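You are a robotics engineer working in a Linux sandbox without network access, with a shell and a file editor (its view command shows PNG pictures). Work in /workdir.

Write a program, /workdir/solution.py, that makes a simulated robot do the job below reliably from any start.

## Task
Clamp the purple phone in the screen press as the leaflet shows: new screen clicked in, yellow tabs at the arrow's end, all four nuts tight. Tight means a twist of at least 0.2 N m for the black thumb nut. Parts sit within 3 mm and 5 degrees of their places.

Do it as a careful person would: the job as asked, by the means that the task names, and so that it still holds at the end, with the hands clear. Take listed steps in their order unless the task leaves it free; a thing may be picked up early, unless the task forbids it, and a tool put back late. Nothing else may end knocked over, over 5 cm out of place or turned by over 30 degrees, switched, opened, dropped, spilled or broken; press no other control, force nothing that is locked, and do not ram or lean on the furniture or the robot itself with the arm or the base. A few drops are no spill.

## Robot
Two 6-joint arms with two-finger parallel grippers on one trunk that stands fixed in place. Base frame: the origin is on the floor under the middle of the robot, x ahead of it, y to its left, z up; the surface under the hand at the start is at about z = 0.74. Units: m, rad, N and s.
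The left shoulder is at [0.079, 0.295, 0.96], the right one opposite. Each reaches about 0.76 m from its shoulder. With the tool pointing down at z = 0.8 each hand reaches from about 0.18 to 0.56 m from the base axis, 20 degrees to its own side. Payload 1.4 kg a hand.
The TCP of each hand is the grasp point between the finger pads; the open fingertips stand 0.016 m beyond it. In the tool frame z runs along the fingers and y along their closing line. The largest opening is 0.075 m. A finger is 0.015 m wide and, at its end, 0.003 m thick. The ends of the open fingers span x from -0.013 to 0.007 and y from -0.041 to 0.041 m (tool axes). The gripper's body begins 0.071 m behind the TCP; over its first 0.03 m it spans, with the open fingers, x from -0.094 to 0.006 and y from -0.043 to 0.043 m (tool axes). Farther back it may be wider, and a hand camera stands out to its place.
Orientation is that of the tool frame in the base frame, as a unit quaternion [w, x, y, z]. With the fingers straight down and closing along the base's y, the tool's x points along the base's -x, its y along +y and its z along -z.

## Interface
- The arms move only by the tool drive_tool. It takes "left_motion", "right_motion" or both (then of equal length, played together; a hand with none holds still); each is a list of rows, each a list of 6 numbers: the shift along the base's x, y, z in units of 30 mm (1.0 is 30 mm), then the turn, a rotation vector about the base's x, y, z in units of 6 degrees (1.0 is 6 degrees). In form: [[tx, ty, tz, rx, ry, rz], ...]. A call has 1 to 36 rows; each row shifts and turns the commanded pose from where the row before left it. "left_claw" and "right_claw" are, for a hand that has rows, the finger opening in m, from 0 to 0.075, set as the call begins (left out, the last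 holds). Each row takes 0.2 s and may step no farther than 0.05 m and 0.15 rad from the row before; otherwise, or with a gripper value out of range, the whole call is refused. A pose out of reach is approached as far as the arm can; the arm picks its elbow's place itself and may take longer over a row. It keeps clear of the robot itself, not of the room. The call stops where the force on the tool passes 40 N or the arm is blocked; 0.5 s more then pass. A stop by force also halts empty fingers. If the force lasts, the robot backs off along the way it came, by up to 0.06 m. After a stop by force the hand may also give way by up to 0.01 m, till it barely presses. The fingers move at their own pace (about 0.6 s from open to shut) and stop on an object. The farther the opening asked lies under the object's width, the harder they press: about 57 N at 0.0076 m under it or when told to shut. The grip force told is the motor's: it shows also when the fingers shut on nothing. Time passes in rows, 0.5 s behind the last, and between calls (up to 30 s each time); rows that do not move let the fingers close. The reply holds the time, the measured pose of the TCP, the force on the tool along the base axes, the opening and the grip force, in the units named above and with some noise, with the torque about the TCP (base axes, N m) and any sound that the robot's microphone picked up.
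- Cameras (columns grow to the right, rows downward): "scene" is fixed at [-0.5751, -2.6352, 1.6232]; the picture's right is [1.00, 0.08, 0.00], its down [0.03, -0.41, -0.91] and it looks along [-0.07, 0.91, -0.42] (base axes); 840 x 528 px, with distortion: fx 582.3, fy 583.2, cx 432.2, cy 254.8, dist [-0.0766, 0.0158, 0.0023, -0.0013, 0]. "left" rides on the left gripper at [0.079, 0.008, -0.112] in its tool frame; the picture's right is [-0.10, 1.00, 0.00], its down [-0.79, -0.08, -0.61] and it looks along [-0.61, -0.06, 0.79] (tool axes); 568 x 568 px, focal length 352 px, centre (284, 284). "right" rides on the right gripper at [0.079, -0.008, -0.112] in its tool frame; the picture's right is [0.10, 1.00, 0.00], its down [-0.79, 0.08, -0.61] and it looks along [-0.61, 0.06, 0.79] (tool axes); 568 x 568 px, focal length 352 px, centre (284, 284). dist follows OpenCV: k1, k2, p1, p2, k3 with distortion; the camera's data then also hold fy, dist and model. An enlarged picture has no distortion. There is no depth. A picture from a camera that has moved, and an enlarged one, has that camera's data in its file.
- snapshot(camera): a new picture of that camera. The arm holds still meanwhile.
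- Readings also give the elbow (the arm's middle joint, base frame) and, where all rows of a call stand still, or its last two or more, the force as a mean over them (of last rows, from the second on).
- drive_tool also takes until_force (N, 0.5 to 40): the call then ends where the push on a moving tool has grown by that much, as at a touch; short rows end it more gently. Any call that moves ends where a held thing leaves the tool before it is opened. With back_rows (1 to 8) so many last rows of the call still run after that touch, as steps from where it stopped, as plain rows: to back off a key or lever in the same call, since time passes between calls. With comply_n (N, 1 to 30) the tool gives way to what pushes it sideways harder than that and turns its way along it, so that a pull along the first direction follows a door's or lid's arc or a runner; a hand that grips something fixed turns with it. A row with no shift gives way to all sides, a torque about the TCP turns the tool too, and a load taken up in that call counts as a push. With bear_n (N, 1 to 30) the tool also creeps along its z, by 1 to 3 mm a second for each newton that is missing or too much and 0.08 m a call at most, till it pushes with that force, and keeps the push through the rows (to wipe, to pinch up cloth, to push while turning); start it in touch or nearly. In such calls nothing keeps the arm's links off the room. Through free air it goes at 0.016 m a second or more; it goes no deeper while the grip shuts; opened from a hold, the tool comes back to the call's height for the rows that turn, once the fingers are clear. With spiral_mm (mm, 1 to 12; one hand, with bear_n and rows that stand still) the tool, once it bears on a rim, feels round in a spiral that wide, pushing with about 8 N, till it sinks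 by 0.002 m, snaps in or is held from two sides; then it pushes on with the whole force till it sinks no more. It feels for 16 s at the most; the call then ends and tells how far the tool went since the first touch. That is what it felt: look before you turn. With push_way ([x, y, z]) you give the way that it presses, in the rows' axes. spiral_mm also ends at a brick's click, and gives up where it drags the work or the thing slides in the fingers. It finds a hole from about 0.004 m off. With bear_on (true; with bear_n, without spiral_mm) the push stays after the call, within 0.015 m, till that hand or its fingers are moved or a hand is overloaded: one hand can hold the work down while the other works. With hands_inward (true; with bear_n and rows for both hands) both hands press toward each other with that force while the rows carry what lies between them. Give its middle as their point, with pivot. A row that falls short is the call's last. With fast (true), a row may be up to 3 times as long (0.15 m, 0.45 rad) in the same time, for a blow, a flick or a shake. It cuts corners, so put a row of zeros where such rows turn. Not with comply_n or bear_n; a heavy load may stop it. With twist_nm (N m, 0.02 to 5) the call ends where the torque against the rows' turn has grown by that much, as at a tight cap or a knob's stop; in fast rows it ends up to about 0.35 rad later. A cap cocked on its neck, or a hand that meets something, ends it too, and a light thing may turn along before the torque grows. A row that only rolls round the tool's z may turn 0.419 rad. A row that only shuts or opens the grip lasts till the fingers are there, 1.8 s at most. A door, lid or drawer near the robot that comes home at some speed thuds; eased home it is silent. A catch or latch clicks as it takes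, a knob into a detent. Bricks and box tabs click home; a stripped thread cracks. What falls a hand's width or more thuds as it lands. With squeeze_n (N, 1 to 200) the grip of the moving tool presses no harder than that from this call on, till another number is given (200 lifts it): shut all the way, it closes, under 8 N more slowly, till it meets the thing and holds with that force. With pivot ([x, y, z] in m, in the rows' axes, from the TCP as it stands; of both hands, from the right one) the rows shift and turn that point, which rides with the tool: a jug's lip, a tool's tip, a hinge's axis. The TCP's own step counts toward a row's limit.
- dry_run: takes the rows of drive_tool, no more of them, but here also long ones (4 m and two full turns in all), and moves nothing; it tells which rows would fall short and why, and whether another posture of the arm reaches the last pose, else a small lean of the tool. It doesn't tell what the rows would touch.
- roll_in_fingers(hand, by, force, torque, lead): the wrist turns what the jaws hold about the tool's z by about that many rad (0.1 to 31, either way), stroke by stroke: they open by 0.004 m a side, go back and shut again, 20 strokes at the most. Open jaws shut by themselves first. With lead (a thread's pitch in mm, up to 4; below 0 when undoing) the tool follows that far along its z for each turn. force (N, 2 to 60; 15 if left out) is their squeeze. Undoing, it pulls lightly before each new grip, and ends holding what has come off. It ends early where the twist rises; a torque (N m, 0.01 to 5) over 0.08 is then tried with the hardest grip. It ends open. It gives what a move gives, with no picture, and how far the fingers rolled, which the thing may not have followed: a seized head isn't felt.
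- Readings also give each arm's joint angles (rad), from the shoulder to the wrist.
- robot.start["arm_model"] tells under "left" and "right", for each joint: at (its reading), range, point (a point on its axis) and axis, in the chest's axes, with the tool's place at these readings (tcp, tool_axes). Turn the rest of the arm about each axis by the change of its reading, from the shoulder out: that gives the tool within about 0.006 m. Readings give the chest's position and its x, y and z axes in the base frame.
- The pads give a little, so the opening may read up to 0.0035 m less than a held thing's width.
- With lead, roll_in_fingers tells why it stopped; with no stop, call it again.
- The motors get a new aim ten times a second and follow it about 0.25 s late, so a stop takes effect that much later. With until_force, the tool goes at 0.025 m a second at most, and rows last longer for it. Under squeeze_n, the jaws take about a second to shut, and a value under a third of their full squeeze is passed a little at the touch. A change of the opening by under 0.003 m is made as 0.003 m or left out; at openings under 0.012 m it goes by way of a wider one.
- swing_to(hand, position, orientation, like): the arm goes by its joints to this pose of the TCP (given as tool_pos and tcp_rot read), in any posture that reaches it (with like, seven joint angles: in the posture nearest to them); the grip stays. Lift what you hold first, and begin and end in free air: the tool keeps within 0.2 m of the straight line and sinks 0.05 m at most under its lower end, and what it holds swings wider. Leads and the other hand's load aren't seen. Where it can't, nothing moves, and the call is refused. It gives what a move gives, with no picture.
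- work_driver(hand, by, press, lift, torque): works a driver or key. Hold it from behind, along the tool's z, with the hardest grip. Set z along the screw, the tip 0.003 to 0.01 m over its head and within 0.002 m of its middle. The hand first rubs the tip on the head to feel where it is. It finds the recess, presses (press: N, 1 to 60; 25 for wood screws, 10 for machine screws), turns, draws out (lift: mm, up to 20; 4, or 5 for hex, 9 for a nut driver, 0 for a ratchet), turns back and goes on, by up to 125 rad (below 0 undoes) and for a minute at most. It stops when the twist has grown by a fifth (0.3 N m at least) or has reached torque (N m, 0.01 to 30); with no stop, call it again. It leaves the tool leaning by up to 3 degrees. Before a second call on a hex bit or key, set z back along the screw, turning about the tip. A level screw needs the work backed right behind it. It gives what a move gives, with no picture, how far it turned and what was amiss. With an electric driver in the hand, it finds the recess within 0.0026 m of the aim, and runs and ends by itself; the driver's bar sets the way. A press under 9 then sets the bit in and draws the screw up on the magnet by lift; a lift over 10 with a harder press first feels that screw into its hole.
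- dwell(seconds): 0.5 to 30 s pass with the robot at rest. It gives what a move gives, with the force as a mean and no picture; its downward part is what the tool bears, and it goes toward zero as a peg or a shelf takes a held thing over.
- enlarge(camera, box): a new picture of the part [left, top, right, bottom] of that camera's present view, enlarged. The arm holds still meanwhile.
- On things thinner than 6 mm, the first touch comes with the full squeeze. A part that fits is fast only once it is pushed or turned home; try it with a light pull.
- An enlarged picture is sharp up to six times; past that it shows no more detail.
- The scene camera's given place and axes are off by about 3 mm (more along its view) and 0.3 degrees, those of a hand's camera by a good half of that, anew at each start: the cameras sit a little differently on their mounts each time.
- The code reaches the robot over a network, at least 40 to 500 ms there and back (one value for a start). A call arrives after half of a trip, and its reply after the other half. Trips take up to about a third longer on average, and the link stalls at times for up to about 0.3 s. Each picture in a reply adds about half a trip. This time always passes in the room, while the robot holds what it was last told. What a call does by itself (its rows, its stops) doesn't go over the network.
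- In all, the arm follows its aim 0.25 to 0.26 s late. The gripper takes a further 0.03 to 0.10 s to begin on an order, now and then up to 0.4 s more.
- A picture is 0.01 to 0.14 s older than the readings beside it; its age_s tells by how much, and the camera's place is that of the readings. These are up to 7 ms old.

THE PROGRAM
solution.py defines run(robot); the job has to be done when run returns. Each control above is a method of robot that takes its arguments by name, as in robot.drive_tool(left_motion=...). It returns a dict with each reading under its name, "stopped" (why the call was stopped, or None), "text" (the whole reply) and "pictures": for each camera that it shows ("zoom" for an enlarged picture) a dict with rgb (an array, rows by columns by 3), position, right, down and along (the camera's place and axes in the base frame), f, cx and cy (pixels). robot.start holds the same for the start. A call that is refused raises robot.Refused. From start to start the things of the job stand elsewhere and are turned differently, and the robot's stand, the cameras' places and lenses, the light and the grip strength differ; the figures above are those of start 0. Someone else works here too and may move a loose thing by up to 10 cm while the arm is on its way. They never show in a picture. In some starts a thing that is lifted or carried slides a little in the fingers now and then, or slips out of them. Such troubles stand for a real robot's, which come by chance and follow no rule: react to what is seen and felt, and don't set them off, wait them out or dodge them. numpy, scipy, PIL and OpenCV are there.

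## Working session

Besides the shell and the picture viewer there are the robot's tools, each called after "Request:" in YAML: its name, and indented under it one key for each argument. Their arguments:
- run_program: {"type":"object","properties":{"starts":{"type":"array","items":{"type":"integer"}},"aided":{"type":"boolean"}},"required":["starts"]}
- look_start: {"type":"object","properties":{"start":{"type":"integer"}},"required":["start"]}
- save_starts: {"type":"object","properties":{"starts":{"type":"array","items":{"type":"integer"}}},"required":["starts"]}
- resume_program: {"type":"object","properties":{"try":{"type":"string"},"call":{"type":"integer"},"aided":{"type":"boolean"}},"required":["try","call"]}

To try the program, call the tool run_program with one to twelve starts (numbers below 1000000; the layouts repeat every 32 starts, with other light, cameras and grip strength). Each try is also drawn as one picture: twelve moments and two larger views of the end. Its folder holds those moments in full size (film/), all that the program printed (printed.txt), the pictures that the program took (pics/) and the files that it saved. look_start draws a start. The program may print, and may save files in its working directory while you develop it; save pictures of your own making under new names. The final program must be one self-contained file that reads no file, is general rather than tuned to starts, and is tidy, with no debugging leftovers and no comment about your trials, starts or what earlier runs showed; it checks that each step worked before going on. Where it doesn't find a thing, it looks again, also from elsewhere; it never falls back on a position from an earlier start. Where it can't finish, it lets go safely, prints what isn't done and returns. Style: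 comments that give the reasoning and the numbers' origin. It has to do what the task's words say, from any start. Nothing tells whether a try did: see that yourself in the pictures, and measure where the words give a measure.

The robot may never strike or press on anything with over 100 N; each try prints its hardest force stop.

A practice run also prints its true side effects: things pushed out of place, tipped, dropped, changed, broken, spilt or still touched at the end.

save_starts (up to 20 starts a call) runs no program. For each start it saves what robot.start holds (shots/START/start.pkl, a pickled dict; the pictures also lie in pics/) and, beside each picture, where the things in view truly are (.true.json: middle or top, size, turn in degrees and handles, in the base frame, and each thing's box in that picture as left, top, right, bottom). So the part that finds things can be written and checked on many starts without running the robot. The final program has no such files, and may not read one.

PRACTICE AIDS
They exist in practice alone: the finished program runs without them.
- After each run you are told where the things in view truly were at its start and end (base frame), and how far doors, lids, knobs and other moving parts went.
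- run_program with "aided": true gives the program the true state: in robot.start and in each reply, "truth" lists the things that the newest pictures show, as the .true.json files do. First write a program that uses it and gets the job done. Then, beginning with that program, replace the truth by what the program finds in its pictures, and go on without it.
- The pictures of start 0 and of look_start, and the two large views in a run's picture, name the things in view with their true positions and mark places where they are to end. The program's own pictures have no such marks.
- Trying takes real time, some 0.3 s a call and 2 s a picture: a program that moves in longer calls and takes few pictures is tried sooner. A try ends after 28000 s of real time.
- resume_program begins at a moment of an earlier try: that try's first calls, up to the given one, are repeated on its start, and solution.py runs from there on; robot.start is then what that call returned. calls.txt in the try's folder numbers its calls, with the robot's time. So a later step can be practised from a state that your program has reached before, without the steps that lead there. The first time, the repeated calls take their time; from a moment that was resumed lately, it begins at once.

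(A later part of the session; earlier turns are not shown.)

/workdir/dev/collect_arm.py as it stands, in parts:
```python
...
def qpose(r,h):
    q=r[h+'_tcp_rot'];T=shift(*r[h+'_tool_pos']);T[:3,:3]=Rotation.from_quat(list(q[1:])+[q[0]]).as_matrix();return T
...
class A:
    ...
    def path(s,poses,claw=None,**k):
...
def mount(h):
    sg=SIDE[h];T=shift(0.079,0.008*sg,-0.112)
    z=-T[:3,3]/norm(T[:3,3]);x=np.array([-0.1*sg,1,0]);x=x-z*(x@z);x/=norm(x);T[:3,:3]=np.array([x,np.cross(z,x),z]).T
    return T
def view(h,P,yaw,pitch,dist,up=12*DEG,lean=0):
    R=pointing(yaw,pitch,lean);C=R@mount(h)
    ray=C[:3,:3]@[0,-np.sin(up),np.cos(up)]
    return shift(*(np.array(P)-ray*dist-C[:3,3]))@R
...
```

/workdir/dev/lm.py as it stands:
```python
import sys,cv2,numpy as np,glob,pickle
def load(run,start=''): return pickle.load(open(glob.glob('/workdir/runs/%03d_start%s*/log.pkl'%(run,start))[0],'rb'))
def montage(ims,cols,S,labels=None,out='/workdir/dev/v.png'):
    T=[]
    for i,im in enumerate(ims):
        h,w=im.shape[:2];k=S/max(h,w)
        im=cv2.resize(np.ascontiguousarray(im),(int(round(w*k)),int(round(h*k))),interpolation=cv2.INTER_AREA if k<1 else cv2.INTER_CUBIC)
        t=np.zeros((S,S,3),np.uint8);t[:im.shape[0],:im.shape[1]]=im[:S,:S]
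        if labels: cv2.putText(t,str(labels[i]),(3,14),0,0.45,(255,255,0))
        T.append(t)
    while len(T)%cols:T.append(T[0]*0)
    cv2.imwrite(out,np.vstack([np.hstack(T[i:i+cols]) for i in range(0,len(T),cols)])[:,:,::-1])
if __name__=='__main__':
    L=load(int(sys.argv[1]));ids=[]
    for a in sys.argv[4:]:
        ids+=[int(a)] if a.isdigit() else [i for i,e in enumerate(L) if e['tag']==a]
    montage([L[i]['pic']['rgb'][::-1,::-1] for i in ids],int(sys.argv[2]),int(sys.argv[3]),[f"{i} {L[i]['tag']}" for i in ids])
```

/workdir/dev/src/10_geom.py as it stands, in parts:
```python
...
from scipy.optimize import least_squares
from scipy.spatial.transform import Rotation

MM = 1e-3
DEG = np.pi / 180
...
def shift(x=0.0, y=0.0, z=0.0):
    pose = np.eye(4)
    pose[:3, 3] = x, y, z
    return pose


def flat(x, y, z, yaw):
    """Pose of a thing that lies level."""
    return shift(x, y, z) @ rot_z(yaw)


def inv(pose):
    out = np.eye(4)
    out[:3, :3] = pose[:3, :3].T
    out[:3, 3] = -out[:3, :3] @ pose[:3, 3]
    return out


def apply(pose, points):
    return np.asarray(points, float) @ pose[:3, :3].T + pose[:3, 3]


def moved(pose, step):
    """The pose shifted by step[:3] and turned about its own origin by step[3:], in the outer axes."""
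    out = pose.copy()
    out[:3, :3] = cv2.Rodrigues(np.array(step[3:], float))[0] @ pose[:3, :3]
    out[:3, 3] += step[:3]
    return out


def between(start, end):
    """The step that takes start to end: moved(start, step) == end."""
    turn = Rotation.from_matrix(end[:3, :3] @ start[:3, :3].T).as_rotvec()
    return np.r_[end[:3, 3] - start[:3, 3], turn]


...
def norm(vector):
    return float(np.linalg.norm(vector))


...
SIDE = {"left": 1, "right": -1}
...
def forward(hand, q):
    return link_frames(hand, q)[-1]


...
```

View /workdir/dev/v.png

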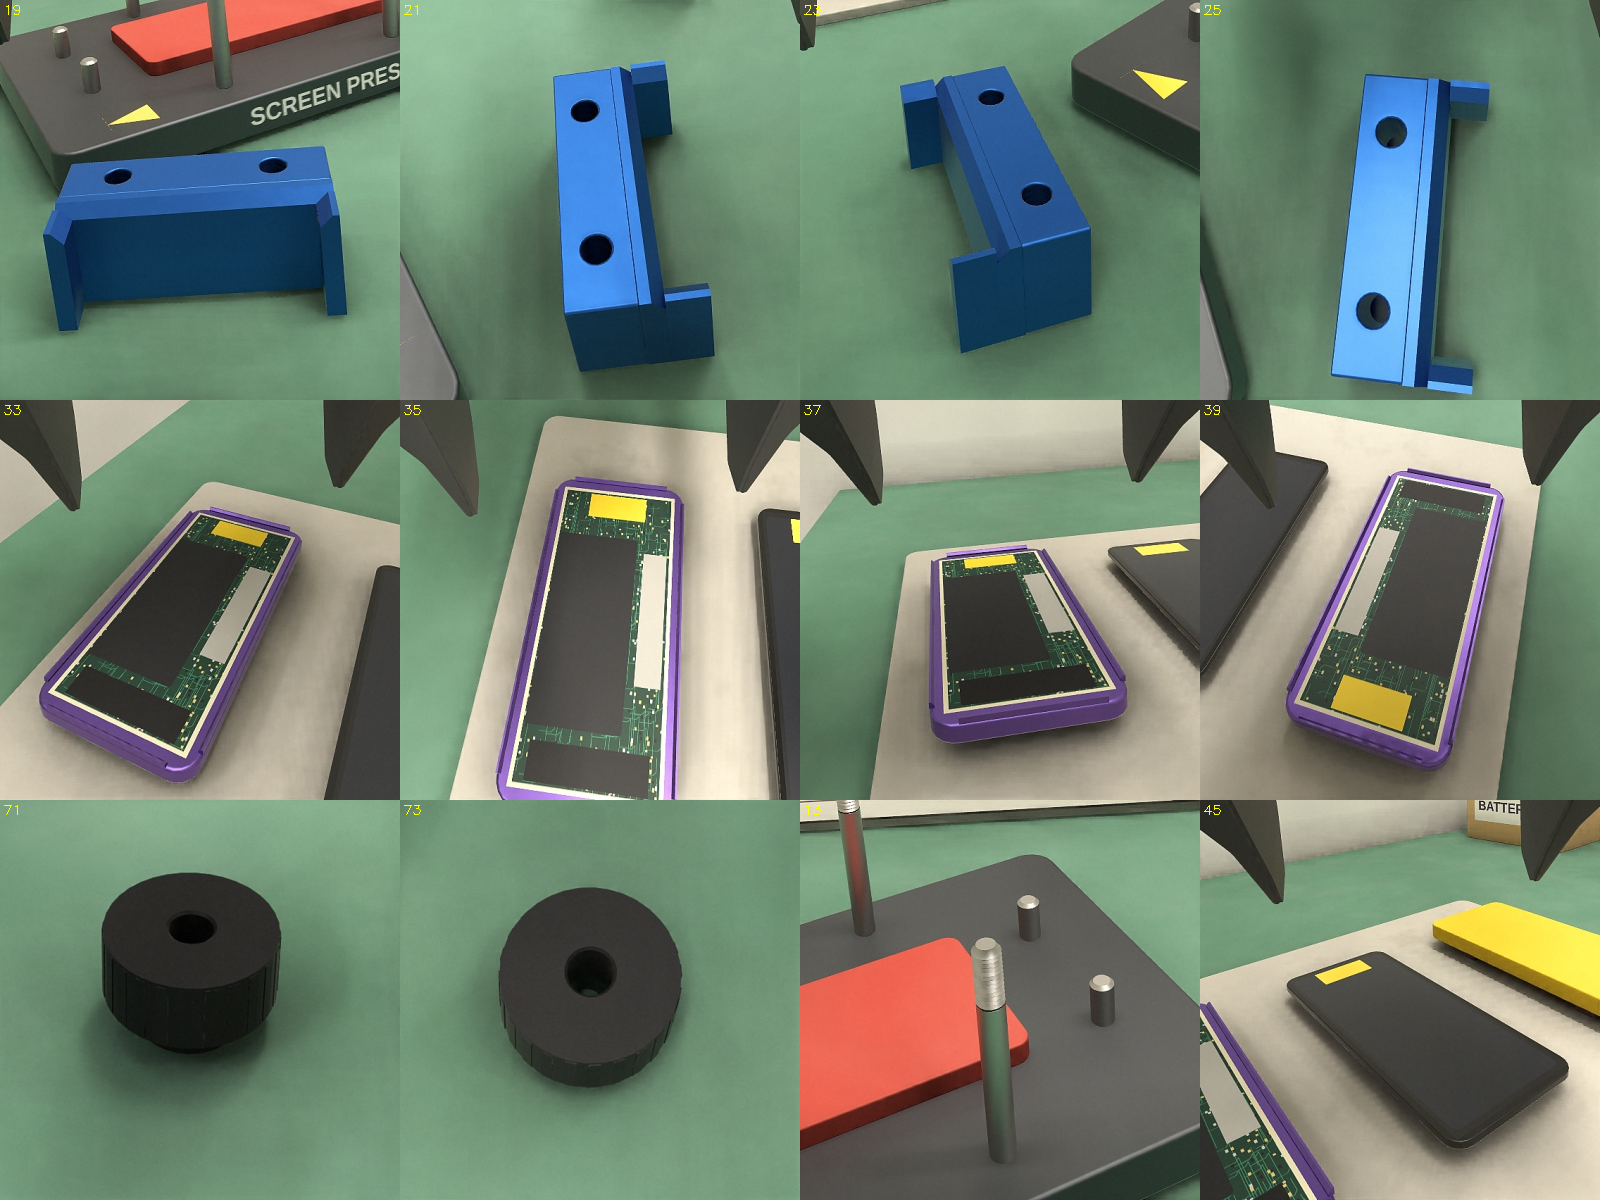

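```bash
cd /workdir; python3 - <<'E'
import sys;sys.path.insert(0,'dev')
exec(open('dev/src/10_geom.py').read());exec(open('dev/collect_arm.py').read())
from lm import *
np.set_printoptions(precision=4,suppress=True,linewidth=160)
def cam(p):
    T=np.eye(4);T[:3,:3]=np.array([p['right'],p['down'],p['along']]).T;T[:3,3]=p['position'];return T
for h in SIDE:
    D=[]
    for s in range(32):
        st=pickle.load(open(f'shots/{s}/start.pkl','rb'));D.append(between(mount(h),inv(qpose(st,h))@cam(st['pictures'][h])))
    print(h,np.mean(D,0),np.std(D,0))
    M=moved(mount(h),np.mean(D,0));print(M)
L=load(10)
for i in (18,19): print({k:v for k,v in L[i]['pic'].items() if k!='rgb'})
for i in (0,30,80): print(L[i]['q'],between(forward(L[i]['hand'],L[i]['q']),L[i]['tool']),between(L[i]['cmd'],L[i]['tool']))
E
grep -h "head pan" runs/010*/printed.txt | head -1; python3 -c "
import pickle;s=pickle.load(open('/workdir/shots/15/start.pkl','rb'));print(list(s['pictures']),[k for k in s])"
```

```text
left [-0.     -0.0002 -0.0003  0.0032 -0.0419 -0.0026] [0.0004 0.0004 0.0002 0.0011 0.0013 0.0011]
[[-0.0973 -0.787  -0.6092  0.079 ]
 [ 0.9953 -0.0771 -0.0593  0.0078]
 [-0.0003 -0.6121  0.7908 -0.1123]
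 [ 0.      0.      0.      1.    ]]
right [-0.0001  0.0002 -0.0003 -0.0038 -0.0417  0.0028] [0.0003 0.0003 0.0002 0.001  0.0012 0.001 ]
[[ 0.0972 -0.7871 -0.6091  0.0789]
 [ 0.9953  0.0767  0.0597 -0.0078]
 [-0.0002 -0.612   0.7908 -0.1123]
 [ 0.      0.      0.      1.    ]]
{'position': array([0.1595, 0.2616, 0.8717]), 'right': array([0.0049, 0.9949, 0.1003]), 'down': array([ 0.2723, -0.0978,  0.9573]), 'along': array([ 0.9622,  0.0227, -0.2713]), 'f': 352.2, 'cx': 284.0, 'cy': 284.0, 'age_s': 0.119}
{'position': array([0.1595, 0.2616, 0.8717]), 'right': array([0.005 , 0.9949, 0.1003]), 'down': array([ 0.2725, -0.0979,  0.9572]), 'along': array([ 0.9621,  0.0226, -0.2716]), 'f': 1099.2, 'cx': 284.0, 'cy': 680.4, 'age_s': 0.105}
[ 0.201 -0.141  2.777 -0.298  1.691  0.18 ] [-0.0001 -0.0001 -0.0001  0.0011 -0.0003  0.0008] [-0.0015 -0.0005  0.0004 -0.0036  0.009   0.0021]
[-0.339  0.098  2.426  0.597  0.883 -1.604] [-0.0001 -0.     -0.0001  0.0004 -0.0008 -0.0011] [ 0.0027  0.0008  0.013   0.007   0.0006 -0.0001]
[0.536 0.218 2.286 0.731 1.995 1.904] [-0.0003 -0.0004 -0.0002 -0.0018  0.0008  0.0003] [-0.0011 -0.0002  0.002  -0.0045 -0.0048 -0.0004]
head pan, tilt: [0.532, 1.107]
['scene', 'right', 'left'] ['stopped', 'text', 'time_s', 'left_tool_pos', 'left_tcp_rot', 'left_force', 'left_ft_torque', 'left_grip_width', 'left_finger_force', 'left_joint angles', 'left_elbow', 'right_tool_pos', 'right_tcp_rot', 'right_force', 'right_ft_torque', 'right_grip_width', 'right_finger_force', 'right_joint angles', 'right_elbow', 'chest position', 'chest axes', 'head pan, tilt', 'pictures', 'arm_model']
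```

```bash
cd /workdir; cat > dev/src/20_shapes.py <<'E'


# ---------------------------------------------------------------- shapes

class Piece:
    """A convex solid, or a flat mark on a top face. Its outline is looked for in the given colour."""

    def __init__(self, points_mm, colour=None, mark=False):
        self.points = np.array(points_mm, float) * MM
        self.colour, self.mark = colour, mark
        self.planes = None
        if not mark:
            planes = ConvexHull(self.points).equations
            self.planes = planes[np.unique(planes.round(5), axis=0, return_index=True)[1]]


def rounded(length, width, radius, z, x=0.0, y=0.0):
    """Outline of a rectangle with round corners at height z."""
    points = []
    for quarter, (sx, sy) in enumerate([(1, 1), (-1, 1), (-1, -1), (1, -1)]):
        for a in np.linspace(quarter, quarter + 1, 5 if radius else 1) * np.pi / 2:
            points.append([x + sx * (length / 2 - radius) + radius * np.cos(a),
                           y + sy * (width / 2 - radius) + radius * np.sin(a), z])
    return points


def slab(length, width, radius, bottom, top, x=0.0, y=0.0):
    return rounded(length, width, radius, bottom, x, y) + rounded(length, width, radius, top, x, y)


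def circle(diameter, z, x=0.0, y=0.0, corners=24):
    return [[x + diameter / 2 * np.cos(a), y + diameter / 2 * np.sin(a), z]
            for a in np.arange(corners) * 2 * np.pi / corners]


def rod(diameter, bottom, top, x=0.0, y=0.0, corners=24):
    return circle(diameter, bottom, x, y, corners) + circle(diameter, top, x, y, corners)


QUADRANTS = [(1, 1), (-1, -1), (1, -1), (-1, 1)]
E
sed -i 's/^from scipy.spatial.transform import Rotation/from scipy.spatial import ConvexHull\nfrom scipy.spatial.transform import Rotation/' dev/src/10_geom.py
cat > dev/src/30_vision.py <<'E'


# ---------------------------------------------------------------- fitting shapes to a picture

def nominal_mount(hand):
    """The hand camera in the tool frame (x right, y down, z along its view), from the robot's data."""
    s = SIDE[hand]
    mount = shift(0.079, 0.0078 * s, -0.1123)
    mount[:3, :3] = Rotation.from_matrix([[-0.0973 * s, -0.7870, -0.6092],
                                          [0.9953, -0.0769 * s, -0.0595 * s],
                                          [0.0, -0.6120, 0.7908]]).as_matrix()
    return mount


def soft(x):
    return 0.5 + 0.5 * np.tanh(x)


def membership(rgb, colour):
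    """How far (0 to 1) white-balanced pixels have the colour; ratios, so that shade doesn't count."""
    r, g, b = rgb[..., 0], rgb[..., 1], rgb[..., 2]
    level = np.maximum(np.maximum(r, g), b) + 12
    if colour == "blue":
        return soft(((b - np.maximum(r, 0.5 * (r + g))) / level - 0.25) / 0.15) * soft((b - g) / level / 0.1 + 0.5)
    if colour == "red":
        return soft(((r - np.maximum(g, b)) / level - 0.25) / 0.15)
    if colour == "yellow":
        return soft(((np.minimum(r, g) - b) / level - 0.27) / 0.12)
    if colour == "purple":
        return soft(((np.minimum(r, b) - g) / level - 0.06) / 0.06)
    green = soft(((g - 0.5 * (r + b)) / level - 0.09) / 0.06) * soft((g - r) / level / 0.05 - 1)
    if colour == "green":
        return green
    light = np.log(rgb.mean(-1) + 8) / 1.5
    if colour == "dark":
        return -light
    if colour == "light":
        return light
    return -0.6 * green - 0.6 * np.minimum(light, np.log(110) / 1.5)  # "grey": neither the mat nor bright


class Body:
    """A shape at a pose. slack is how far (one sigma; x, y, z, then turns) a fit may move it."""

    def __init__(self, kind, pose, pieces=None):
        self.kind, self.pose = kind, pose
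        self.pieces = pieces or SHAPES[kind]
        self.support = 0.0   # share of the visible outline that the last fit found
        self.samples = 0


class View:
    """One hand-camera picture, with the tool pose it is believed to be taken from."""

    def __init__(self, picture, tool, mount, fingers, gain=(1.0, 1.0, 1.0)):
        self.rgb = picture["rgb"].astype(np.float32) * np.float32(gain)
        self.f = picture["f"]
        self.centre = np.array([picture["cx"], picture["cy"]]) - 0.5
        self.size = np.array(self.rgb.shape[1::-1])
        self.tool, self.mount, self.fingers = tool, mount, fingers

    @property
    def camera(self):
        return self.tool @ self.mount

    def project(self, points):
        local = apply(inv(self.camera), points)
        return self.centre + self.f * local[..., :2] / np.maximum(local[..., 2:], 0.005)

    def rays(self, pixels):
        local = np.concatenate([(pixels - self.centre) / self.f, np.ones_like(pixels[..., :1])], -1)
        return local @ self.camera[:3, :3].T

    def on_level(self, pixels, z):
        rays, eye = self.rays(np.asarray(pixels, float)), self.camera[:3, 3]
        return eye + rays * ((z - eye[2]) / np.minimum(rays[..., 2:], -1e-3))

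    def sees(self, pixels, border=0):
        return np.all((pixels >= border) & (pixels < self.size - 1 - border), axis=-1)

    def silhouette(self, pieces, pose):
        mask = np.zeros(self.rgb.shape[:2], np.uint8)
        for piece in pieces:
            if not piece.mark:
                hull = cv2.convexHull(np.clip(self.project(apply(pose, piece.points)), -9e3, 9e3).astype(np.float32))
                cv2.fillConvexPoly(mask, (hull * 8).astype(np.int32), 1, shift=3)
        return mask


def ray_entry(planes, eye, rays, margin=0.0):
    """Where (in units of the rays) they enter a convex solid, or infinity where they miss it."""
    along = rays @ planes[:, :3].T
    along = np.where(np.abs(along) < 1e-12, 1e-12, along)
    t = -(planes[:, :3] @ eye + planes[:, 3] - margin) / along
    enter, leave = np.where(along < 0, t, -9e9).max(1), np.where(along > 0, t, 9e9).min(1)
    return np.where((enter < leave) & (leave > 0), enter, np.inf)


def outline(view, body, scene, spacing=5.0):
    """Points (body frame) on the body's visible outlines, their outward picture normals and pieces."""
    eye = view.camera[:3, 3]
    points, normals, owners = [], [], []
    for index, piece in enumerate(body.pieces):
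        world = apply(body.pose, piece.points)
        if piece.colour is None or apply(inv(view.camera), world)[:, 2].min() < 0.02:
            continue
        sight = eye - world[0]
        if piece.mark and sight @ body.pose[:3, 2] < 0.2 * norm(sight):
            continue
        pixels = view.project(world)
        order = cv2.convexHull(pixels.astype(np.float32), returnPoints=False)[:, 0]
        order = np.r_[order, order[0]]
        sides = np.diff(pixels[order], axis=0)
        lengths = np.maximum(np.hypot(*sides.T), 1e-6)
        ends = np.r_[0, np.cumsum(lengths)]
        at = np.arange(0.5, ends[-1] / spacing) * spacing
        side = np.clip(np.searchsorted(ends, at) - 1, 0, len(sides) - 1)
        part = ((at - ends[side]) / lengths[side])[:, None]
        points.append(piece.points[order[side]] * (1 - part) + piece.points[order[side + 1]] * part)
        normals.append(sides[side][:, ::-1] * [1, -1] / lengths[side, None])
        owners.append(np.full(len(at), index))
    if not points:
        return np.zeros((0, 3)), np.zeros((0, 2)), np.zeros(0, int)
    points, normals, owners = np.vstack(points), np.vstack(normals), np.concatenate(owners)
    world = apply(body.pose, points)
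    pixels = view.project(world)
    keep = view.sees(pixels, 4)
    points, normals, owners, world, pixels = (a[keep] for a in (points, normals, owners, world, pixels))
    colours = np.array([piece.colour or "" for piece in body.pieces])[owners]
    solid = np.array([not piece.mark for piece in body.pieces])[owners]
    beside = view.rays(pixels + 2 * normals)
    keep = np.ones(len(points), bool)
    others = [other for other in scene if other is not body]
    if body.kind != "fingers":
        others.append(Body("fingers", view.tool, view.fingers))
    for other in [body] + others:
        back = inv(other.pose)
        local_eye, sight, past = apply(back, eye), (world - eye) @ back[:3, :3].T, beside @ back[:3, :3].T
        # Things that are known less exactly than the body's own pieces hide a little more.
        margin = 0.0 if other is body else 0.8 * MM
        for index, piece in enumerate(other.pieces):
            if piece.mark or not may_overlap(view, other, piece, pixels):
                continue
            foreign = ~((other is body) & (owners == index))
            keep &= ~(foreign & (ray_entry(piece.planes, local_eye, sight, margin) < 0.995))
            alike = foreign & solid & (colours == piece.colour)
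            if alike.any():
                keep &= ~(alike & np.isfinite(ray_entry(piece.planes, local_eye, past, margin)))
    return points[keep], normals[keep], owners[keep]


def may_overlap(view, body, piece, pixels):
    if not len(pixels):
        return False
    corners = view.project(apply(body.pose, piece.points))
    return np.all(corners.min(0) < pixels.max(0) + 20) and np.all(corners.max(0) > pixels.min(0) - 20)


def find_edges(view, pixels, normals, colours, reach):
    """For each outline point, the offset (px) to the edge where its colour ends, and the edge's strength."""
    steps = np.arange(-reach - 4, reach + 4.1, 0.5)
    profile = 0
    for aside in (-1.2, 0, 1.2):
        grid = (pixels + aside * normals[:, ::-1] * [1, -1])[:, None] + steps[:, None] * normals[:, None]
        profile = profile + cv2.remap(view.rgb, grid.astype(np.float32), None, cv2.INTER_LINEAR,
                                      borderMode=cv2.BORDER_REPLICATE) / 3
    inside = np.zeros(profile.shape[:2])
    for colour in set(colours):
        inside[colours == colour] = membership(profile[colours == colour], colour)
    drop = -gaussian_filter1d(inside, 1.6, axis=1, order=1, mode="nearest") * 5
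    score = drop * (1 - 0.5 * (steps / reach) ** 2) * (np.abs(steps) <= reach)
    best = np.clip(score.argmax(1), 8, len(steps) - 9)
    rows = np.arange(len(best))[:, None]
    # Ratios shift an edge towards its darker side; the plain colour step close by has no such bias.
    near = best[:, None] + np.arange(-3, 4)
    change = profile[rows[:, 0], best + 4] - profile[rows[:, 0], best - 4]
    slope = np.einsum("nkc,nc->nk", gaussian_filter1d(profile, 1.4, axis=1, order=1)[rows, near], change)
    peak = np.clip(slope.argmax(1), 1, 5)
    left, mid, right = (slope[rows[:, 0], peak + k] for k in (-1, 0, 1))
    fine = np.clip(0.5 * (left - right) / np.minimum(left - 2 * mid + right, -1e-6), -1, 1)
    return steps[best] + 0.5 * (peak - 3 + fine), drop[rows[:, 0], best]


def measure(view, body, scene, reach):
    points, normals, owners = outline(view, body, scene)
    if len(points) < 6:
        return None
    pixels = view.project(apply(body.pose, points))
    offsets, strength = find_edges(view, pixels, normals, np.array([body.pieces[i].colour for i in owners]), reach)
    return points, normals, pixels + offsets[:, None] * normals, np.clip((strength - 0.03) / 0.08, 0, 1), owners


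def residuals(view, body, found):
    """Distances (px) of the outline from the found edges, and how they change with each point's place."""
    points, normals, targets = found[:3]
    world = apply(body.pose, points)
    local = apply(inv(view.camera), world)
    gradient = np.c_[normals, -(normals * local[:, :2]).sum(1) / local[:, 2]] * view.f / local[:, 2:]
    return ((view.project(world) - targets) * normals).sum(1), gradient @ view.camera[:3, :3].T, world


def fit(view, bodies, slacks, scene=(), tool_slack=None, reaches=(10, 5, 2.5)):
    """Move the bodies, and the tool if it has slack, till their outlines lie on the picture's edges.

    Each slack is the prior's sigma for x, y, z and the three turns, or its 6 x 6 covariance."""
    scene = list(bodies) + [other for other in scene if other not in bodies]
    slacks = list(slacks) + [np.full(6, 1e-7) if tool_slack is None else tool_slack]
    size = 6 * len(slacks)
    prior = np.zeros((size, size))
    for k, slack in enumerate(slacks):
        slack = np.array(slack, float)
        prior[6 * k:6 * k + 6, 6 * k:6 * k + 6] = np.linalg.inv(slack) if slack.ndim == 2 else np.diag(slack ** -2)
    first = [body.pose for body in bodies] + [view.tool]
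    for reach in reaches:
        found = [measure(view, body, scene, reach) for body in bodies]
        for scale in (0.6 * reach, 0.4 * reach, 0.3 * reach, 0.25 * reach):
            now = [body.pose for body in bodies] + [view.tool]
            matrix = prior.copy()
            vector = -prior @ np.concatenate([between(a, b) for a, b in zip(first, now)])
            for k, (body, edges) in enumerate(zip(bodies, found)):
                if edges is None:
                    continue
                error, gradient, world = residuals(view, body, edges)
                jacobian = np.zeros((len(error), size))
                jacobian[:, 6 * k:6 * k + 6] = np.c_[gradient, np.cross(world - body.pose[:3, 3], gradient)]
                jacobian[:, -6:] = -np.c_[gradient, np.cross(world - view.tool[:3, 3], gradient)]
                # Neighbouring points share their errors, so each counts as if it were good to 1 px only.
                weight = edges[3] / (1 + (error / scale) ** 2) ** 2 / max(1.0, scale)
                matrix += jacobian.T @ (weight[:, None] * jacobian)
                vector -= jacobian.T @ (weight * error)
            step = np.linalg.solve(matrix, vector).reshape(-1, 6)
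            for body, change in zip(bodies, step):
                body.pose = moved(body.pose, change)
            view.tool = moved(view.tool, step[-1])
    for body, edges in zip(bodies, found):
        body.samples, body.support = 0, 0.0
        if edges is not None:
            close = np.abs(residuals(view, body, edges)[0]) < max(1.0, view.f / 700)
            body.samples, body.support = len(close), float(np.mean(close * edges[3]))
    return np.linalg.inv(matrix)
E
cat > dev/models0.py <<'E'
PAR={
'base':dict(L=200,W=120,r=8,H=14,bl=108,bw=48,br=4,bh=18,px=74,py=20,ph=24,sx=35,sy=47,sh=70,ax0=-88,ax1=-71,ay=-46,aw=8),
'stop':dict(x0=-15.5,x1=0.5,x2=2.5,x3=4.5,x4=15.5,W=68,H=26,H2=22,wy=30,wy2=32,wh=24,wh2=20,hx=-7,hy=20,hd=7),
'phone':dict(L=124,W=58,r=7,H=7,top=8,tx=-48,tl=14,tw=26,tz=6.5,il=116,iw=50),
'screen':dict(L=120,W=54,r=6,H=3,tx=-50,tl=12,tw=24),
'pad':dict(L=122,W=56,r=6,H=8),
'plate':dict(L=123,W=57,r=6,H=10),
'bar':dict(L=114,W=20,H=10,hx=47,hd=7.5),
'nut':dict(D=26,z0=5,H=17,cd=14,hd=7),
}
def build(kind,p):
    p=type('P',(),p)
    if kind=='base':
        return [Piece(slab(p.L,p.W,p.r,0,p.H),'grey'),Piece(slab(p.bl,p.bw,p.br,p.H,p.bh),'red'),Piece([[p.ax0,p.ay,p.H],[p.ax1,p.ay-p.aw,p.H],[p.ax1,p.ay+p.aw,p.H]],'yellow',True)]+\
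          [Piece(rod(6,p.H,p.sh-11,i*p.sx,j*p.sy,12)) for i,j in QUADRANTS]+[Piece(rod(6,p.sh-11,p.sh-1.5,i*p.sx,j*p.sy,12)+circle(4,p.sh,i*p.sx,j*p.sy,12),'light') for i,j in QUADRANTS]+\
          [Piece(rod(5,p.H,p.ph-1,i*p.px,j*p.py,12)) for i,j in QUADRANTS]+[Piece(circle(5,p.ph-0.9,i*p.px,j*p.py,12)+circle(3,p.ph,i*p.px,j*p.py,12),'light') for i,j in QUADRANTS]
    if kind=='stop':
        return [Piece([[x,y,z] for y in(-p.W/2,p.W/2) for x,z in[(p.x0,0),(p.x0,p.H),(p.x2,p.H),(p.x3,p.H2),(p.x3,0)]],'blue')]+\
          [Piece([[x,s*y,z] for x in(p.x3,p.x4) for y,z in[(p.wy,0),(p.wy,p.wh2),(p.wy2,p.wh),(p.W/2,p.wh),(p.W/2,0)]],'blue') for s in(1,-1)]+[Piece(circle(p.hd,p.H,p.hx,s*p.hy),'dark',True) for s in(1,-1)]
    if kind=='phone':
        return [Piece(slab(p.L,p.W,p.r,0,p.H),'purple'),Piece(rounded(p.tl,p.tw,0,p.tz,p.tx),'yellow',True),Piece(rounded(p.il,p.iw,0,p.tz),'unpurple',True)]
    if kind=='screen': return [Piece(slab(p.L,p.W,p.r,0,p.H),'dark'),Piece(rounded(p.tl,p.tw,0,p.H,p.tx),'yellow',True)]
    if kind=='pad': return [Piece(slab(p.L,p.W,p.r,0,p.H),'yellow')]
    if kind=='plate': return [Piece(slab(p.L,p.W,p.r,0,p.H),'light')]
    if kind=='bar': return [Piece(slab(p.L,p.W,0,0,p.H),'red')]+[Piece(circle(p.hd,p.H,s*p.hx),'dark',True) for s in(1,-1)]
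    if kind=='nut': return [Piece(rod(p.D,p.z0,p.H,corners=40),'dark'),Piece(rod(p.cd,0,p.z0),'dark'),Piece(circle(p.hd,p.H),'dark',True)]
SHAPES={k:build(k,p) for k,p in PAR.items()}
def fingers(w):
    P=[]
    for s in(1,-1):
        y=w/2/MM
        P.append(Piece([[x,s*(y+t),z] for x,t,z in[(6,0,16),(6,3,16),(-6,0,16),(-6,3,16),(7,0,-14),(7,6,-14),(-32,0,-14),(-32,6,-14)]],'dark'))
        P.append(Piece([[x,s*(y+t),z] for x,t,z in[(7,0,-14),(7,6,-14),(-32,0,-14),(-32,6,-14),(8,0,-65),(8,22,-65),(-85,0,-65),(-85,22,-65)]],'dark'))
    P.append(Piece(slab(104,100,0,-110,-65,-44)))
    return P
E
sed -i 's/^    if colour == "purple":/    if colour == "unpurple":\n        return -membership(rgb, "purple")\n    if colour == "purple":/' dev/src/30_vision.py
cat > dev/env.py <<'E'
import sys,glob;sys.path.insert(0,'/workdir/dev')
for f in ('10_geom','20_shapes','30_vision'): exec(open(f'/workdir/dev/src/{f}.py').read())
exec(open('/workdir/dev/models0.py').read())
from lm import *
np.set_printoptions(precision=2,suppress=True,linewidth=180)
def cam(p):
    T=np.eye(4);T[:3,:3]=Rotation.from_matrix(np.array([p['right'],p['down'],p['along']]).T).as_matrix();T[:3,3]=p['position'];return T
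def mkview(e,tool=None):
    M=nominal_mount(e['hand']);return View(e['pic'],cam(e['pic'])@inv(M) if tool is None else tool,M,fingers(e['width']))
def draw(v,bodies,scene=(),k=1,reach=None):
    im=np.clip(v.rgb,0,255).astype(np.uint8);im=cv2.resize(im,None,fx=k,fy=k,interpolation=cv2.INTER_CUBIC)
    for b in bodies:
        P,N,O=outline(v,b,list(bodies)+list(scene))
        if not len(P): continue
        uv=v.project(apply(b.pose,P))
        for u in uv: cv2.circle(im,tuple(((u+.5)*k*8-4).astype(int)),8,(255,0,255),-1,cv2.LINE_AA,3)
    return im
E
cat > dev/t1.py <<'E'
exec(open('/workdir/dev/env.py').read())
import time
L=load(10)
TRUE={'base':flat(0.46,0.249,0.74,-66*DEG),'stop':flat(.326,.273,.74,-3*DEG),'phone':flat(.308,.509,.752,-91*DEG),'screen':flat(.398,.508,.752,-91*DEG),'pad':flat(.488,.507,.752,-91*DEG),'nut':flat(.308,-.209,.74,0),'bar':flat(.361,-.027,.752,-92*DEG),'plate':flat(.491,-.032,.752,-92*DEG)}
ims=[];lab=[];OUT={}
for i,e in enumerate(L):
    if e['tag'] in TRUE:
        v=mkview(e);b=Body(e['tag'],TRUE[e['tag']]);t0=v.tool;t=time.time()
        fit(v,[b],[[1e-6]*6],tool_slack=[.008]*3+[.05]*3,reaches=(24,24,16,10,6,4))
        z=mkview(L[i+1],v.tool);fit(z,[b],[[1e-6]*6],tool_slack=[.008]*3+[.05]*3,reaches=(12,8,5))
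        OUT[i+1]=(e['tag'],z.tool,b.support)
        d=between(t0,z.tool);print(i,e['tag'],round(b.support,2),d[:3]/MM,d[3:]/DEG,round(time.time()-t,1))
        if sum(l.split()[1]==e['tag'] for l in lab)<2 and e['tag'] in('base','stop','phone'): ims.append(draw(z,[b])[::-1,::-1]);lab.append(f'{i} {e["tag"]}')
montage(ims,3,500,lab);pickle.dump((OUT,TRUE),open('dev/init.pkl','wb'))
E
python3 dev/t1.py
```

```text
0 base 0.45 [-30.09  -9.32  -0.03] [ 2.54 -7.22 -0.49] 0.1
2 base 0.67 [-5.97 -0.66  2.3 ] [-0.12 -3.66 -1.71] 0.1
4 base 0.37 [-5.16  1.36  6.41] [ 2.24 -3.48 -0.38] 0.1
6 base 0.55 [ 2.15 -7.46  2.54] [ 0.7  -2.29 -1.44] 0.1
8 base 0.48 [-7.22 13.34 -0.19] [-0.71 -4.63 -0.78] 0.1
10 base 0.59 [ 0.11 -8.76  0.32] [ 0.87 -2.95 -1.5 ] 0.1
18 stop 0.66 [-11.3   -0.93  -4.06] [ 0.07 -8.9  -0.2 ] 0.1
20 stop 0.14 [-3.58  4.73 -5.11] [-5.6  -0.22 10.26] 0.1
22 stop 0.35 [-2.24 -5.08  5.95] [-2.64 -1.82 -0.74] 0.1
24 stop 0.53 [ -4.38  -2.41 -12.89] [-1.2   1.15 -0.67] 0.1
26 stop 0.29 [-7.16  8.35 -6.77] [-6.96 -5.16 -3.63] 0.0
28 stop 0.45 [-32.08   0.88  -3.26] [ -0.62 -15.46  -0.47] 0.1
30 stop 0.37 [-1.18  3.95  6.92] [ 3.34 -2.79 -0.55] 0.0
32 phone 0.55 [-3.44 -0.99  2.58] [ 0.92 -3.12 -1.33] 0.1
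34 phone 0.82 [-6.63  2.93 -0.13] [ 2.55 -2.23 -1.15] 0.1
36 phone 0.82 [-5.1   0.01  3.93] [ 0.71 -2.41 -0.86] 0.0
38 phone 0.61 [1.01 8.08 1.79] [ 0.9  -1.47 -1.44] 0.1
40 phone 0.74 [-4.73  1.9   3.22] [ 1.08 -2.25 -0.9 ] 0.1
42 phone 0.65 [-1.75  4.62 -2.59] [ 2.29 -1.13 -1.42] 0.1
44 screen 0.9 [-9.86 -0.79  9.73] [ 0.61 -3.31 -1.67] 0.0
46 screen 0.92 [-3.74  1.09  1.47] [ 2.02 -2.4  -1.32] 0.0
48 screen 0.56 [ 9.28  6.33 -1.97] [ 0.62  1.09 -2.64] 0.1
50 screen 0.95 [-5.83  3.14  1.92] [ 2.31 -2.33 -1.15] 0.1
52 screen 0.88 [-9.04  2.61  7.4 ] [ 1.05 -3.29 -1.05] 0.0
54 pad 0.98 [-5.71  5.74  5.58] [ 2.16 -3.2  -0.65] 0.0
56 pad 0.98 [-5.63  4.68  4.78] [ 1.31 -3.46 -1.03] 0.0
58 pad 0.95 [-4.43  6.34  4.15] [ 2.19 -3.18 -0.73] 0.0
60 pad 1.0 [0.02 1.28 3.06] [ 1.24 -3.09 -1.37] 0.0
62 pad 0.96 [-5.74 -0.4   6.92] [ 0.78 -2.51 -0.84] 0.0
70 nut 0.72 [ 0.18 -1.64  0.89] [-2.79 -1.36 -0.59] 0.0
72 nut 0.93 [-1.44 -1.97 -0.86] [ 2.14 -0.16  0.74] 0.0
74 nut 0.76 [-0.01  0.93 -1.53] [-3.01 -1.8   0.38] 0.0
76 nut 0.8 [ 0.7  -1.93  3.13] [-2.83  0.62 -0.15] 0.0
78 nut 0.71 [ 5.03 -0.76  1.76] [-0.93  1.96 -1.06] 0.0
80 nut 0.71 [1.74 3.4  2.72] [-1.29  0.36 -0.06] 0.0
82 bar 0.94 [-2.97  2.48  1.08] [-2.56 -1.75  3.32] 0.0
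84 bar 0.88 [ 3.26 -0.49  1.5 ] [-0.51  2.53  4.28] 0.0
86 bar 0.85 [-3.82 -0.03  0.59] [-3.45 -2.12  2.22] 0.0
88 bar 0.89 [13.04 -5.11  0.83] [0.21 4.3  3.91] 0.0
90 bar 0.9 [ 1.52 -1.61  1.44] [-1.83 -2.85  3.4 ] 0.0
92 bar 0.87 [1.2  0.62 3.15] [-0.78 -2.14  3.77] 0.0
94 plate 0.83 [-2.45 -1.04 -0.57] [-3.34 -1.67  1.92] 0.0
96 plate 0.77 [15.75 -0.38  1.27] [-1.87  7.96  3.55] 0.0
98 plate 0.61 [3.43 8.28 0.5 ] [-7.17 -1.22  3.39] 0.0
100 plate 0.8 [ -3.04  12.9  -36.73] [-2.25 -1.43  3.09] 0.0
102 plate 0.81 [-1.78 -4.36  3.37] [-2.75 -0.42  2.68] 0.0
```

View /workdir/dev/v.png

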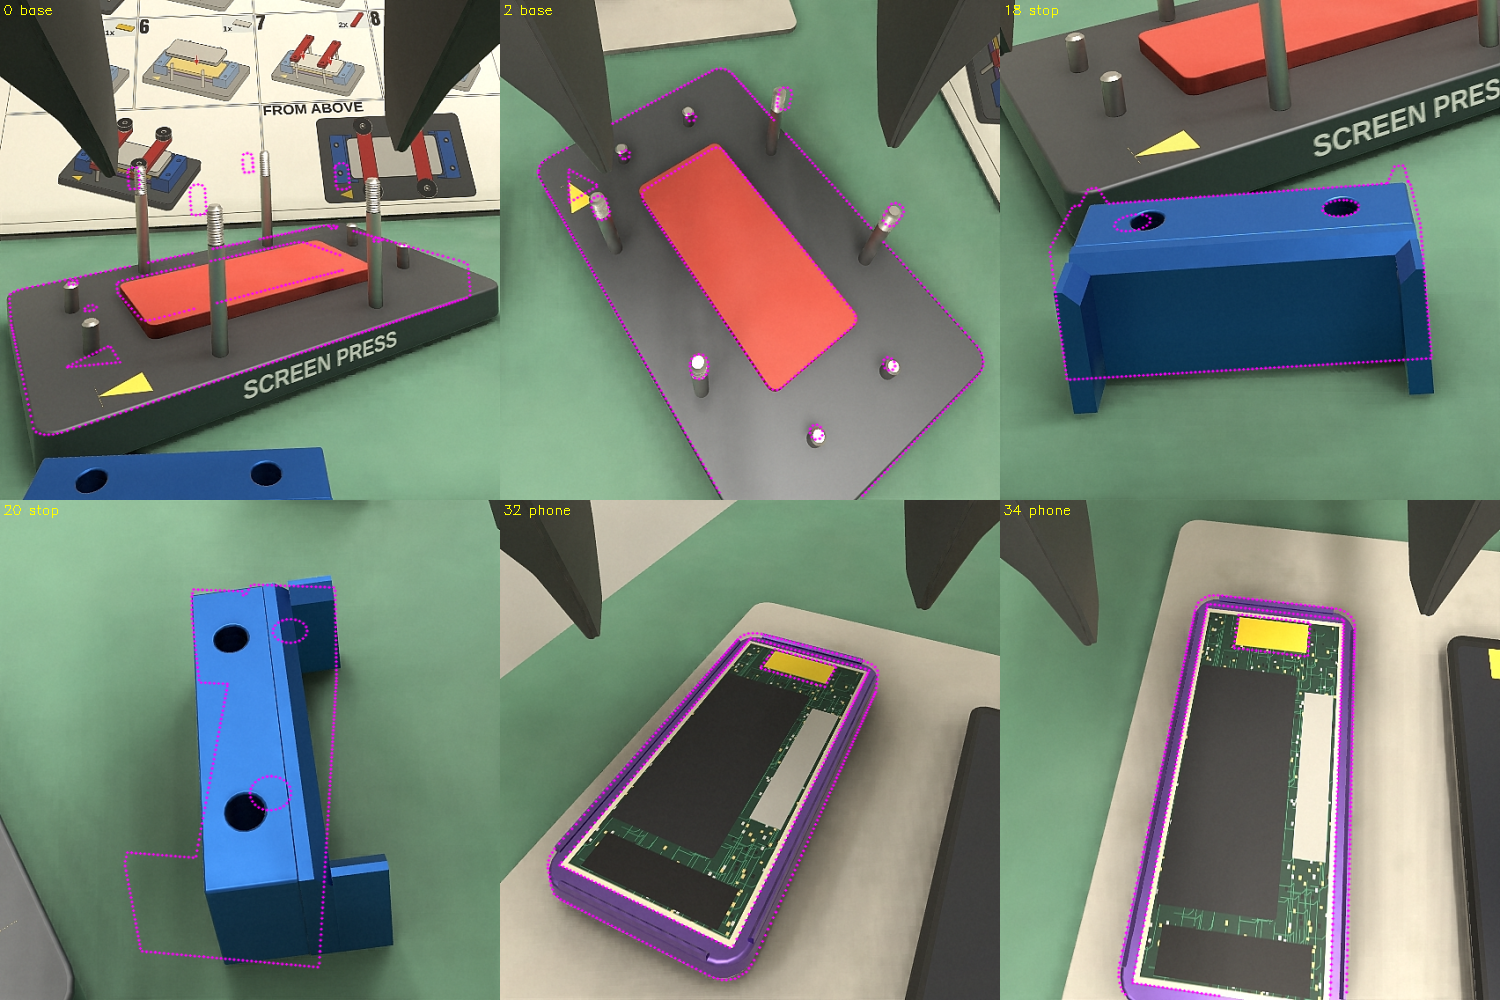

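```bash
cd /workdir; python3 - <<'E'
import re
s=open('dev/src/30_vision.py').read()
s=s.replace('''    light = np.log(rgb.mean(-1) + 8) / 1.5
    if colour == "dark":
        return -light
    if colour == "light":
        return light
    return -0.6 * green - 0.6 * np.minimum(light, np.log(110) / 1.5)  # "grey": neither the mat nor bright
''','''    if colour == "grey":
        return 1 - green
    return np.log(rgb.mean(-1) + 8) / 1.5 * (-1 if colour == "dark" else 1)
''')
open('dev/src/30_vision.py','w').write(s)
s=open('dev/models0.py').read()
s=s.replace("Piece(slab(p.L,p.W,p.r,0,p.H),'grey'),","Piece(slab(p.L,p.W,p.r,0,p.H)),Piece(rounded(p.tL,p.tW,p.r,p.tH),'grey',True),Piece(rounded(p.L,p.W,p.r,p.z0),'dark',True),").replace("dict(L=200,W=120,r=8,H=14,bl=108","dict(L=200,W=120,tL=199.5,tW=119.5,z0=0,tH=13.8,r=8,H=14,bl=112").replace("ay=-46","ay=-49").replace('ax0=-88,ax1=-71','ax0=-86,ax1=-70')
s=s.replace("slab(p.L,p.W,p.r,0,p.H)),","slab(p.L,p.W,p.r,0,p.tH-0.2)),")
s=s.replace("'phone':dict(L=124,W=58,r=7,H=7","'phone':dict(L=124,W=58,r=7,H=6.5")
open('dev/models0.py','w').write(s)
E
sed -i "s/flat(.326,.273,.74,-3\*DEG)/flat(.326,.273,.74,177*DEG)/" dev/t1.py
cat > dev/calib.py <<'E'
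exec(open('/workdir/dev/env.py').read())
from scipy.optimize import nnls
L=load(10);OUT,TRUE=pickle.load(open('dev/init.pkl','rb'))
def calib(kind,views,fixed,reaches=(16,12,8,6,4,3,3,2.5),pose=None,slack=None,quiet=False):
    p=dict(PAR[kind]);free=[k for k in p if k not in fixed];pose=TRUE[kind] if pose is None else pose;n=len(free)
    for reach in reaches:
        pcs=build(kind,p);D=[]
        for k in free:
            q=dict(p);q[k]+=0.01;D.append([(a.points-b.points)/0.01 for a,b in zip(build(kind,q),pcs)])
        b=Body(kind,pose,pcs);F=[]
        for v in views:
            f=measure(v,b,[b],reach);dP=np.zeros((len(f[0]),n,3))
            for j,(pt,o) in enumerate(zip(f[0],f[4])):
                V=pcs[o].points/MM;d=V[:,None]-V[None];t=np.clip(((pt/MM-V[None])*d).sum(-1)/((d*d).sum(-1)+1e-9),0,1)
                e=np.linalg.norm(V[None]+t[...,None]*d-pt/MM,axis=-1);a,c=np.unravel_index(e.argmin(),e.shape)
                dP[j]=[Dk[o][c]*(1-t[a,c])+Dk[o][a]*t[a,c] for Dk in D]
            F.append((list(f),dP))
        tot=np.zeros(n)
        for sc in(.6,.4,.3,.3):
            N=n+6*len(views);A=np.eye(N)*1e-6;A[:n,:n]+=np.eye(n)*0.3;y=np.zeros(N);rs=[]
            for i,(v,(f,dP)) in enumerate(zip(views,F)):
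                e,g,w=residuals(v,b,f);J=np.zeros((len(e),N));J[:,:n]=np.einsum('jk,jnk->jn',g@pose[:3,:3],dP)
                J[:,n+6*i:n+6*i+6]=-np.c_[g,np.cross(w-v.tool[:3,3],g)]
                A[n+6*i:n+6*i+6,n+6*i:n+6*i+6]+=np.diag(np.array([.003]*3+[.02]*3 if slack is None else slack)**-2.)
                W=f[3]/(1+(e/(sc*reach))**2)**2;A+=J.T@(W[:,None]*J);y-=J.T@(W*e);rs.append((np.mean(np.abs(e)<1),np.median(np.abs(e))))
            x=np.linalg.solve(A,y);tot+=x[:n]
            for i,(v,(f,dP)) in enumerate(zip(views,F)):
                v.tool=moved(v.tool,x[n+6*i:n+6*i+6]);f[0]=f[0]+np.einsum('n,jnk->jk',x[:n],dP)
        for k,d in zip(free,tot):p[k]+=d
    print(kind,{k:round(float(x),2) for k,x in p.items()});print('  inl',np.array(rs)[:,0],'med',np.array(rs)[:,1])
    PAR[kind]=p;SHAPES[kind]=build(kind,p);return p
if __name__=='__main__':
  FIX={'base':['L','H','top'],'stop':['W','H','x0'],'phone':['L','top'],'screen':['L'],'pad':['L'],'plate':['L'],'bar':['L'],'nut':['D','H']}
  ims=[];lab=[]
  for kind in sys.argv[1:]:
    ids=[i for i,o in OUT.items() if o[0]==kind and o[2]>(0.45 if kind in('base','stop') else 0.6)]
    views=[mkview(L[i],OUT[i][1]) for i in ids]
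    calib(kind,views,FIX[kind])
    for i,v in list(zip(ids,views))[:3]: ims.append(draw(v,[Body(kind,TRUE[kind])])[::-1,::-1]);lab.append(i)
  montage(ims[:6],3,500,lab)
E
python3 dev/t1.py | grep -E "base|stop"; python3 dev/calib.py base stop phone screen pad bar nut plate
```

```text
0 base 0.5 [-0.56  1.97  2.53] [ 0.82 -3.9  -0.77] 0.1
2 base 0.73 [-5.41 -3.09  0.46] [ 0.8  -3.63 -1.47] 0.1
4 base 0.43 [-3.06  1.87  3.7 ] [ 1.77 -3.73 -0.8 ] 0.1
6 base 0.7 [-1.3  -3.9   2.58] [-0.12 -3.4  -1.31] 0.1
8 base 0.53 [-2.39  1.55  4.03] [ 1.58 -3.81 -0.77] 0.1
10 base 0.68 [-1.42 -4.18  0.85] [-0.3  -3.37 -1.41] 0.1
18 stop 0.58 [-1.64 -5.07  3.15] [ 1.98 -4.96  2.82] 0.0
20 stop 0.66 [1.99 1.01 4.32] [-0.   -3.34 -0.58] 0.0
22 stop 0.7 [-2.46 -6.8   4.2 ] [-0.94 -2.07 -0.7 ] 0.0
24 stop 0.74 [-1.13 -3.24  1.97] [-2.03 -4.35 -0.81] 0.0
26 stop 0.62 [-5.09  1.49  1.76] [ 0.3  -8.   -0.63] 0.0
28 stop 0.68 [-8.61 -1.68  1.39] [ 0.37 -7.49 -0.17] 0.0
30 stop 0.72 [-0.33  4.3   3.64] [ 1.35 -3.13 -0.76] 0.0
base {'L': 200.0, 'W': 122.2, 'tL': 203.58, 'tW': 121.11, 'z0': -1.96, 'tH': 13.07, 'r': 7.98, 'H': 14.0, 'bl': 112.15, 'bw': 48.77, 'br': 3.95, 'bh': 19.36, 'px': 77.66, 'py': 20.53, 'ph': 25.46, 'sx': 36.84, 'sy': 46.71, 'sh': 68.68, 'ax0': -81.95, 'ax1': -65.36, 'ay': -50.07, 'aw': 6.21}
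  inl [0.89 0.79 0.87 0.85 0.88] med [0.16 0.24 0.2  0.28 0.16]
stop {'x0': -15.5, 'x1': 0.5, 'x2': 3.32, 'x3': 5.92, 'x4': 15.53, 'W': 68.0, 'H': 26.0, 'H2': 23.48, 'wy': 29.62, 'wy2': 33.47, 'wh': 26.35, 'wh2': 23.09, 'hx': -7.61, 'hy': 20.13, 'hd': 7.3}
  inl [0.97 0.85 0.77 0.81 0.93 0.91 0.9 ] med [0.18 0.28 0.26 0.3  0.19 0.11 0.15]
phone {'L': 124.0, 'W': 57.94, 'r': 8.64, 'H': 7.28, 'top': 8.0, 'tx': -49.38, 'tl': 12.28, 'tw': 25.05, 'tz': 5.39, 'il': 114.01, 'iw': 49.89}
  inl [0.92 0.93 0.91 0.92] med [0.08 0.1  0.09 0.11]
screen {'L': 120.0, 'W': 54.12, 'r': 6.26, 'H': 0.81, 'tx': -49.98, 'tl': 11.76, 'tw': 25.11}
  inl [0.95 1.   0.95 0.95] med [0.14 0.07 0.07 0.06]
pad {'L': 122.0, 'W': 55.82, 'r': 5.88, 'H': 7.06}
  inl [1. 1. 1. 1. 1.] med [0.05 0.05 0.05 0.06 0.05]
bar {'L': 114.0, 'W': 19.79, 'H': 9.88, 'hx': 46.13, 'hd': 7.99}
  inl [0.97 1.   0.92 0.99 0.99 0.97] med [0.19 0.13 0.14 0.07 0.1  0.08]
nut {'D': 26.0, 'z0': 6.7, 'H': 17.0, 'cd': 15.07, 'hd': 6.56}
  inl [0.96 0.93 0.92 0.96 0.89 0.94] med [0.17 0.33 0.21 0.19 0.23 0.22]
plate {'L': 123.0, 'W': 57.1, 'r': 3.55, 'H': 11.98}
  inl [0.9  0.8  0.66 0.86 0.88] med [0.13 0.05 0.16 0.06 0.06]
```

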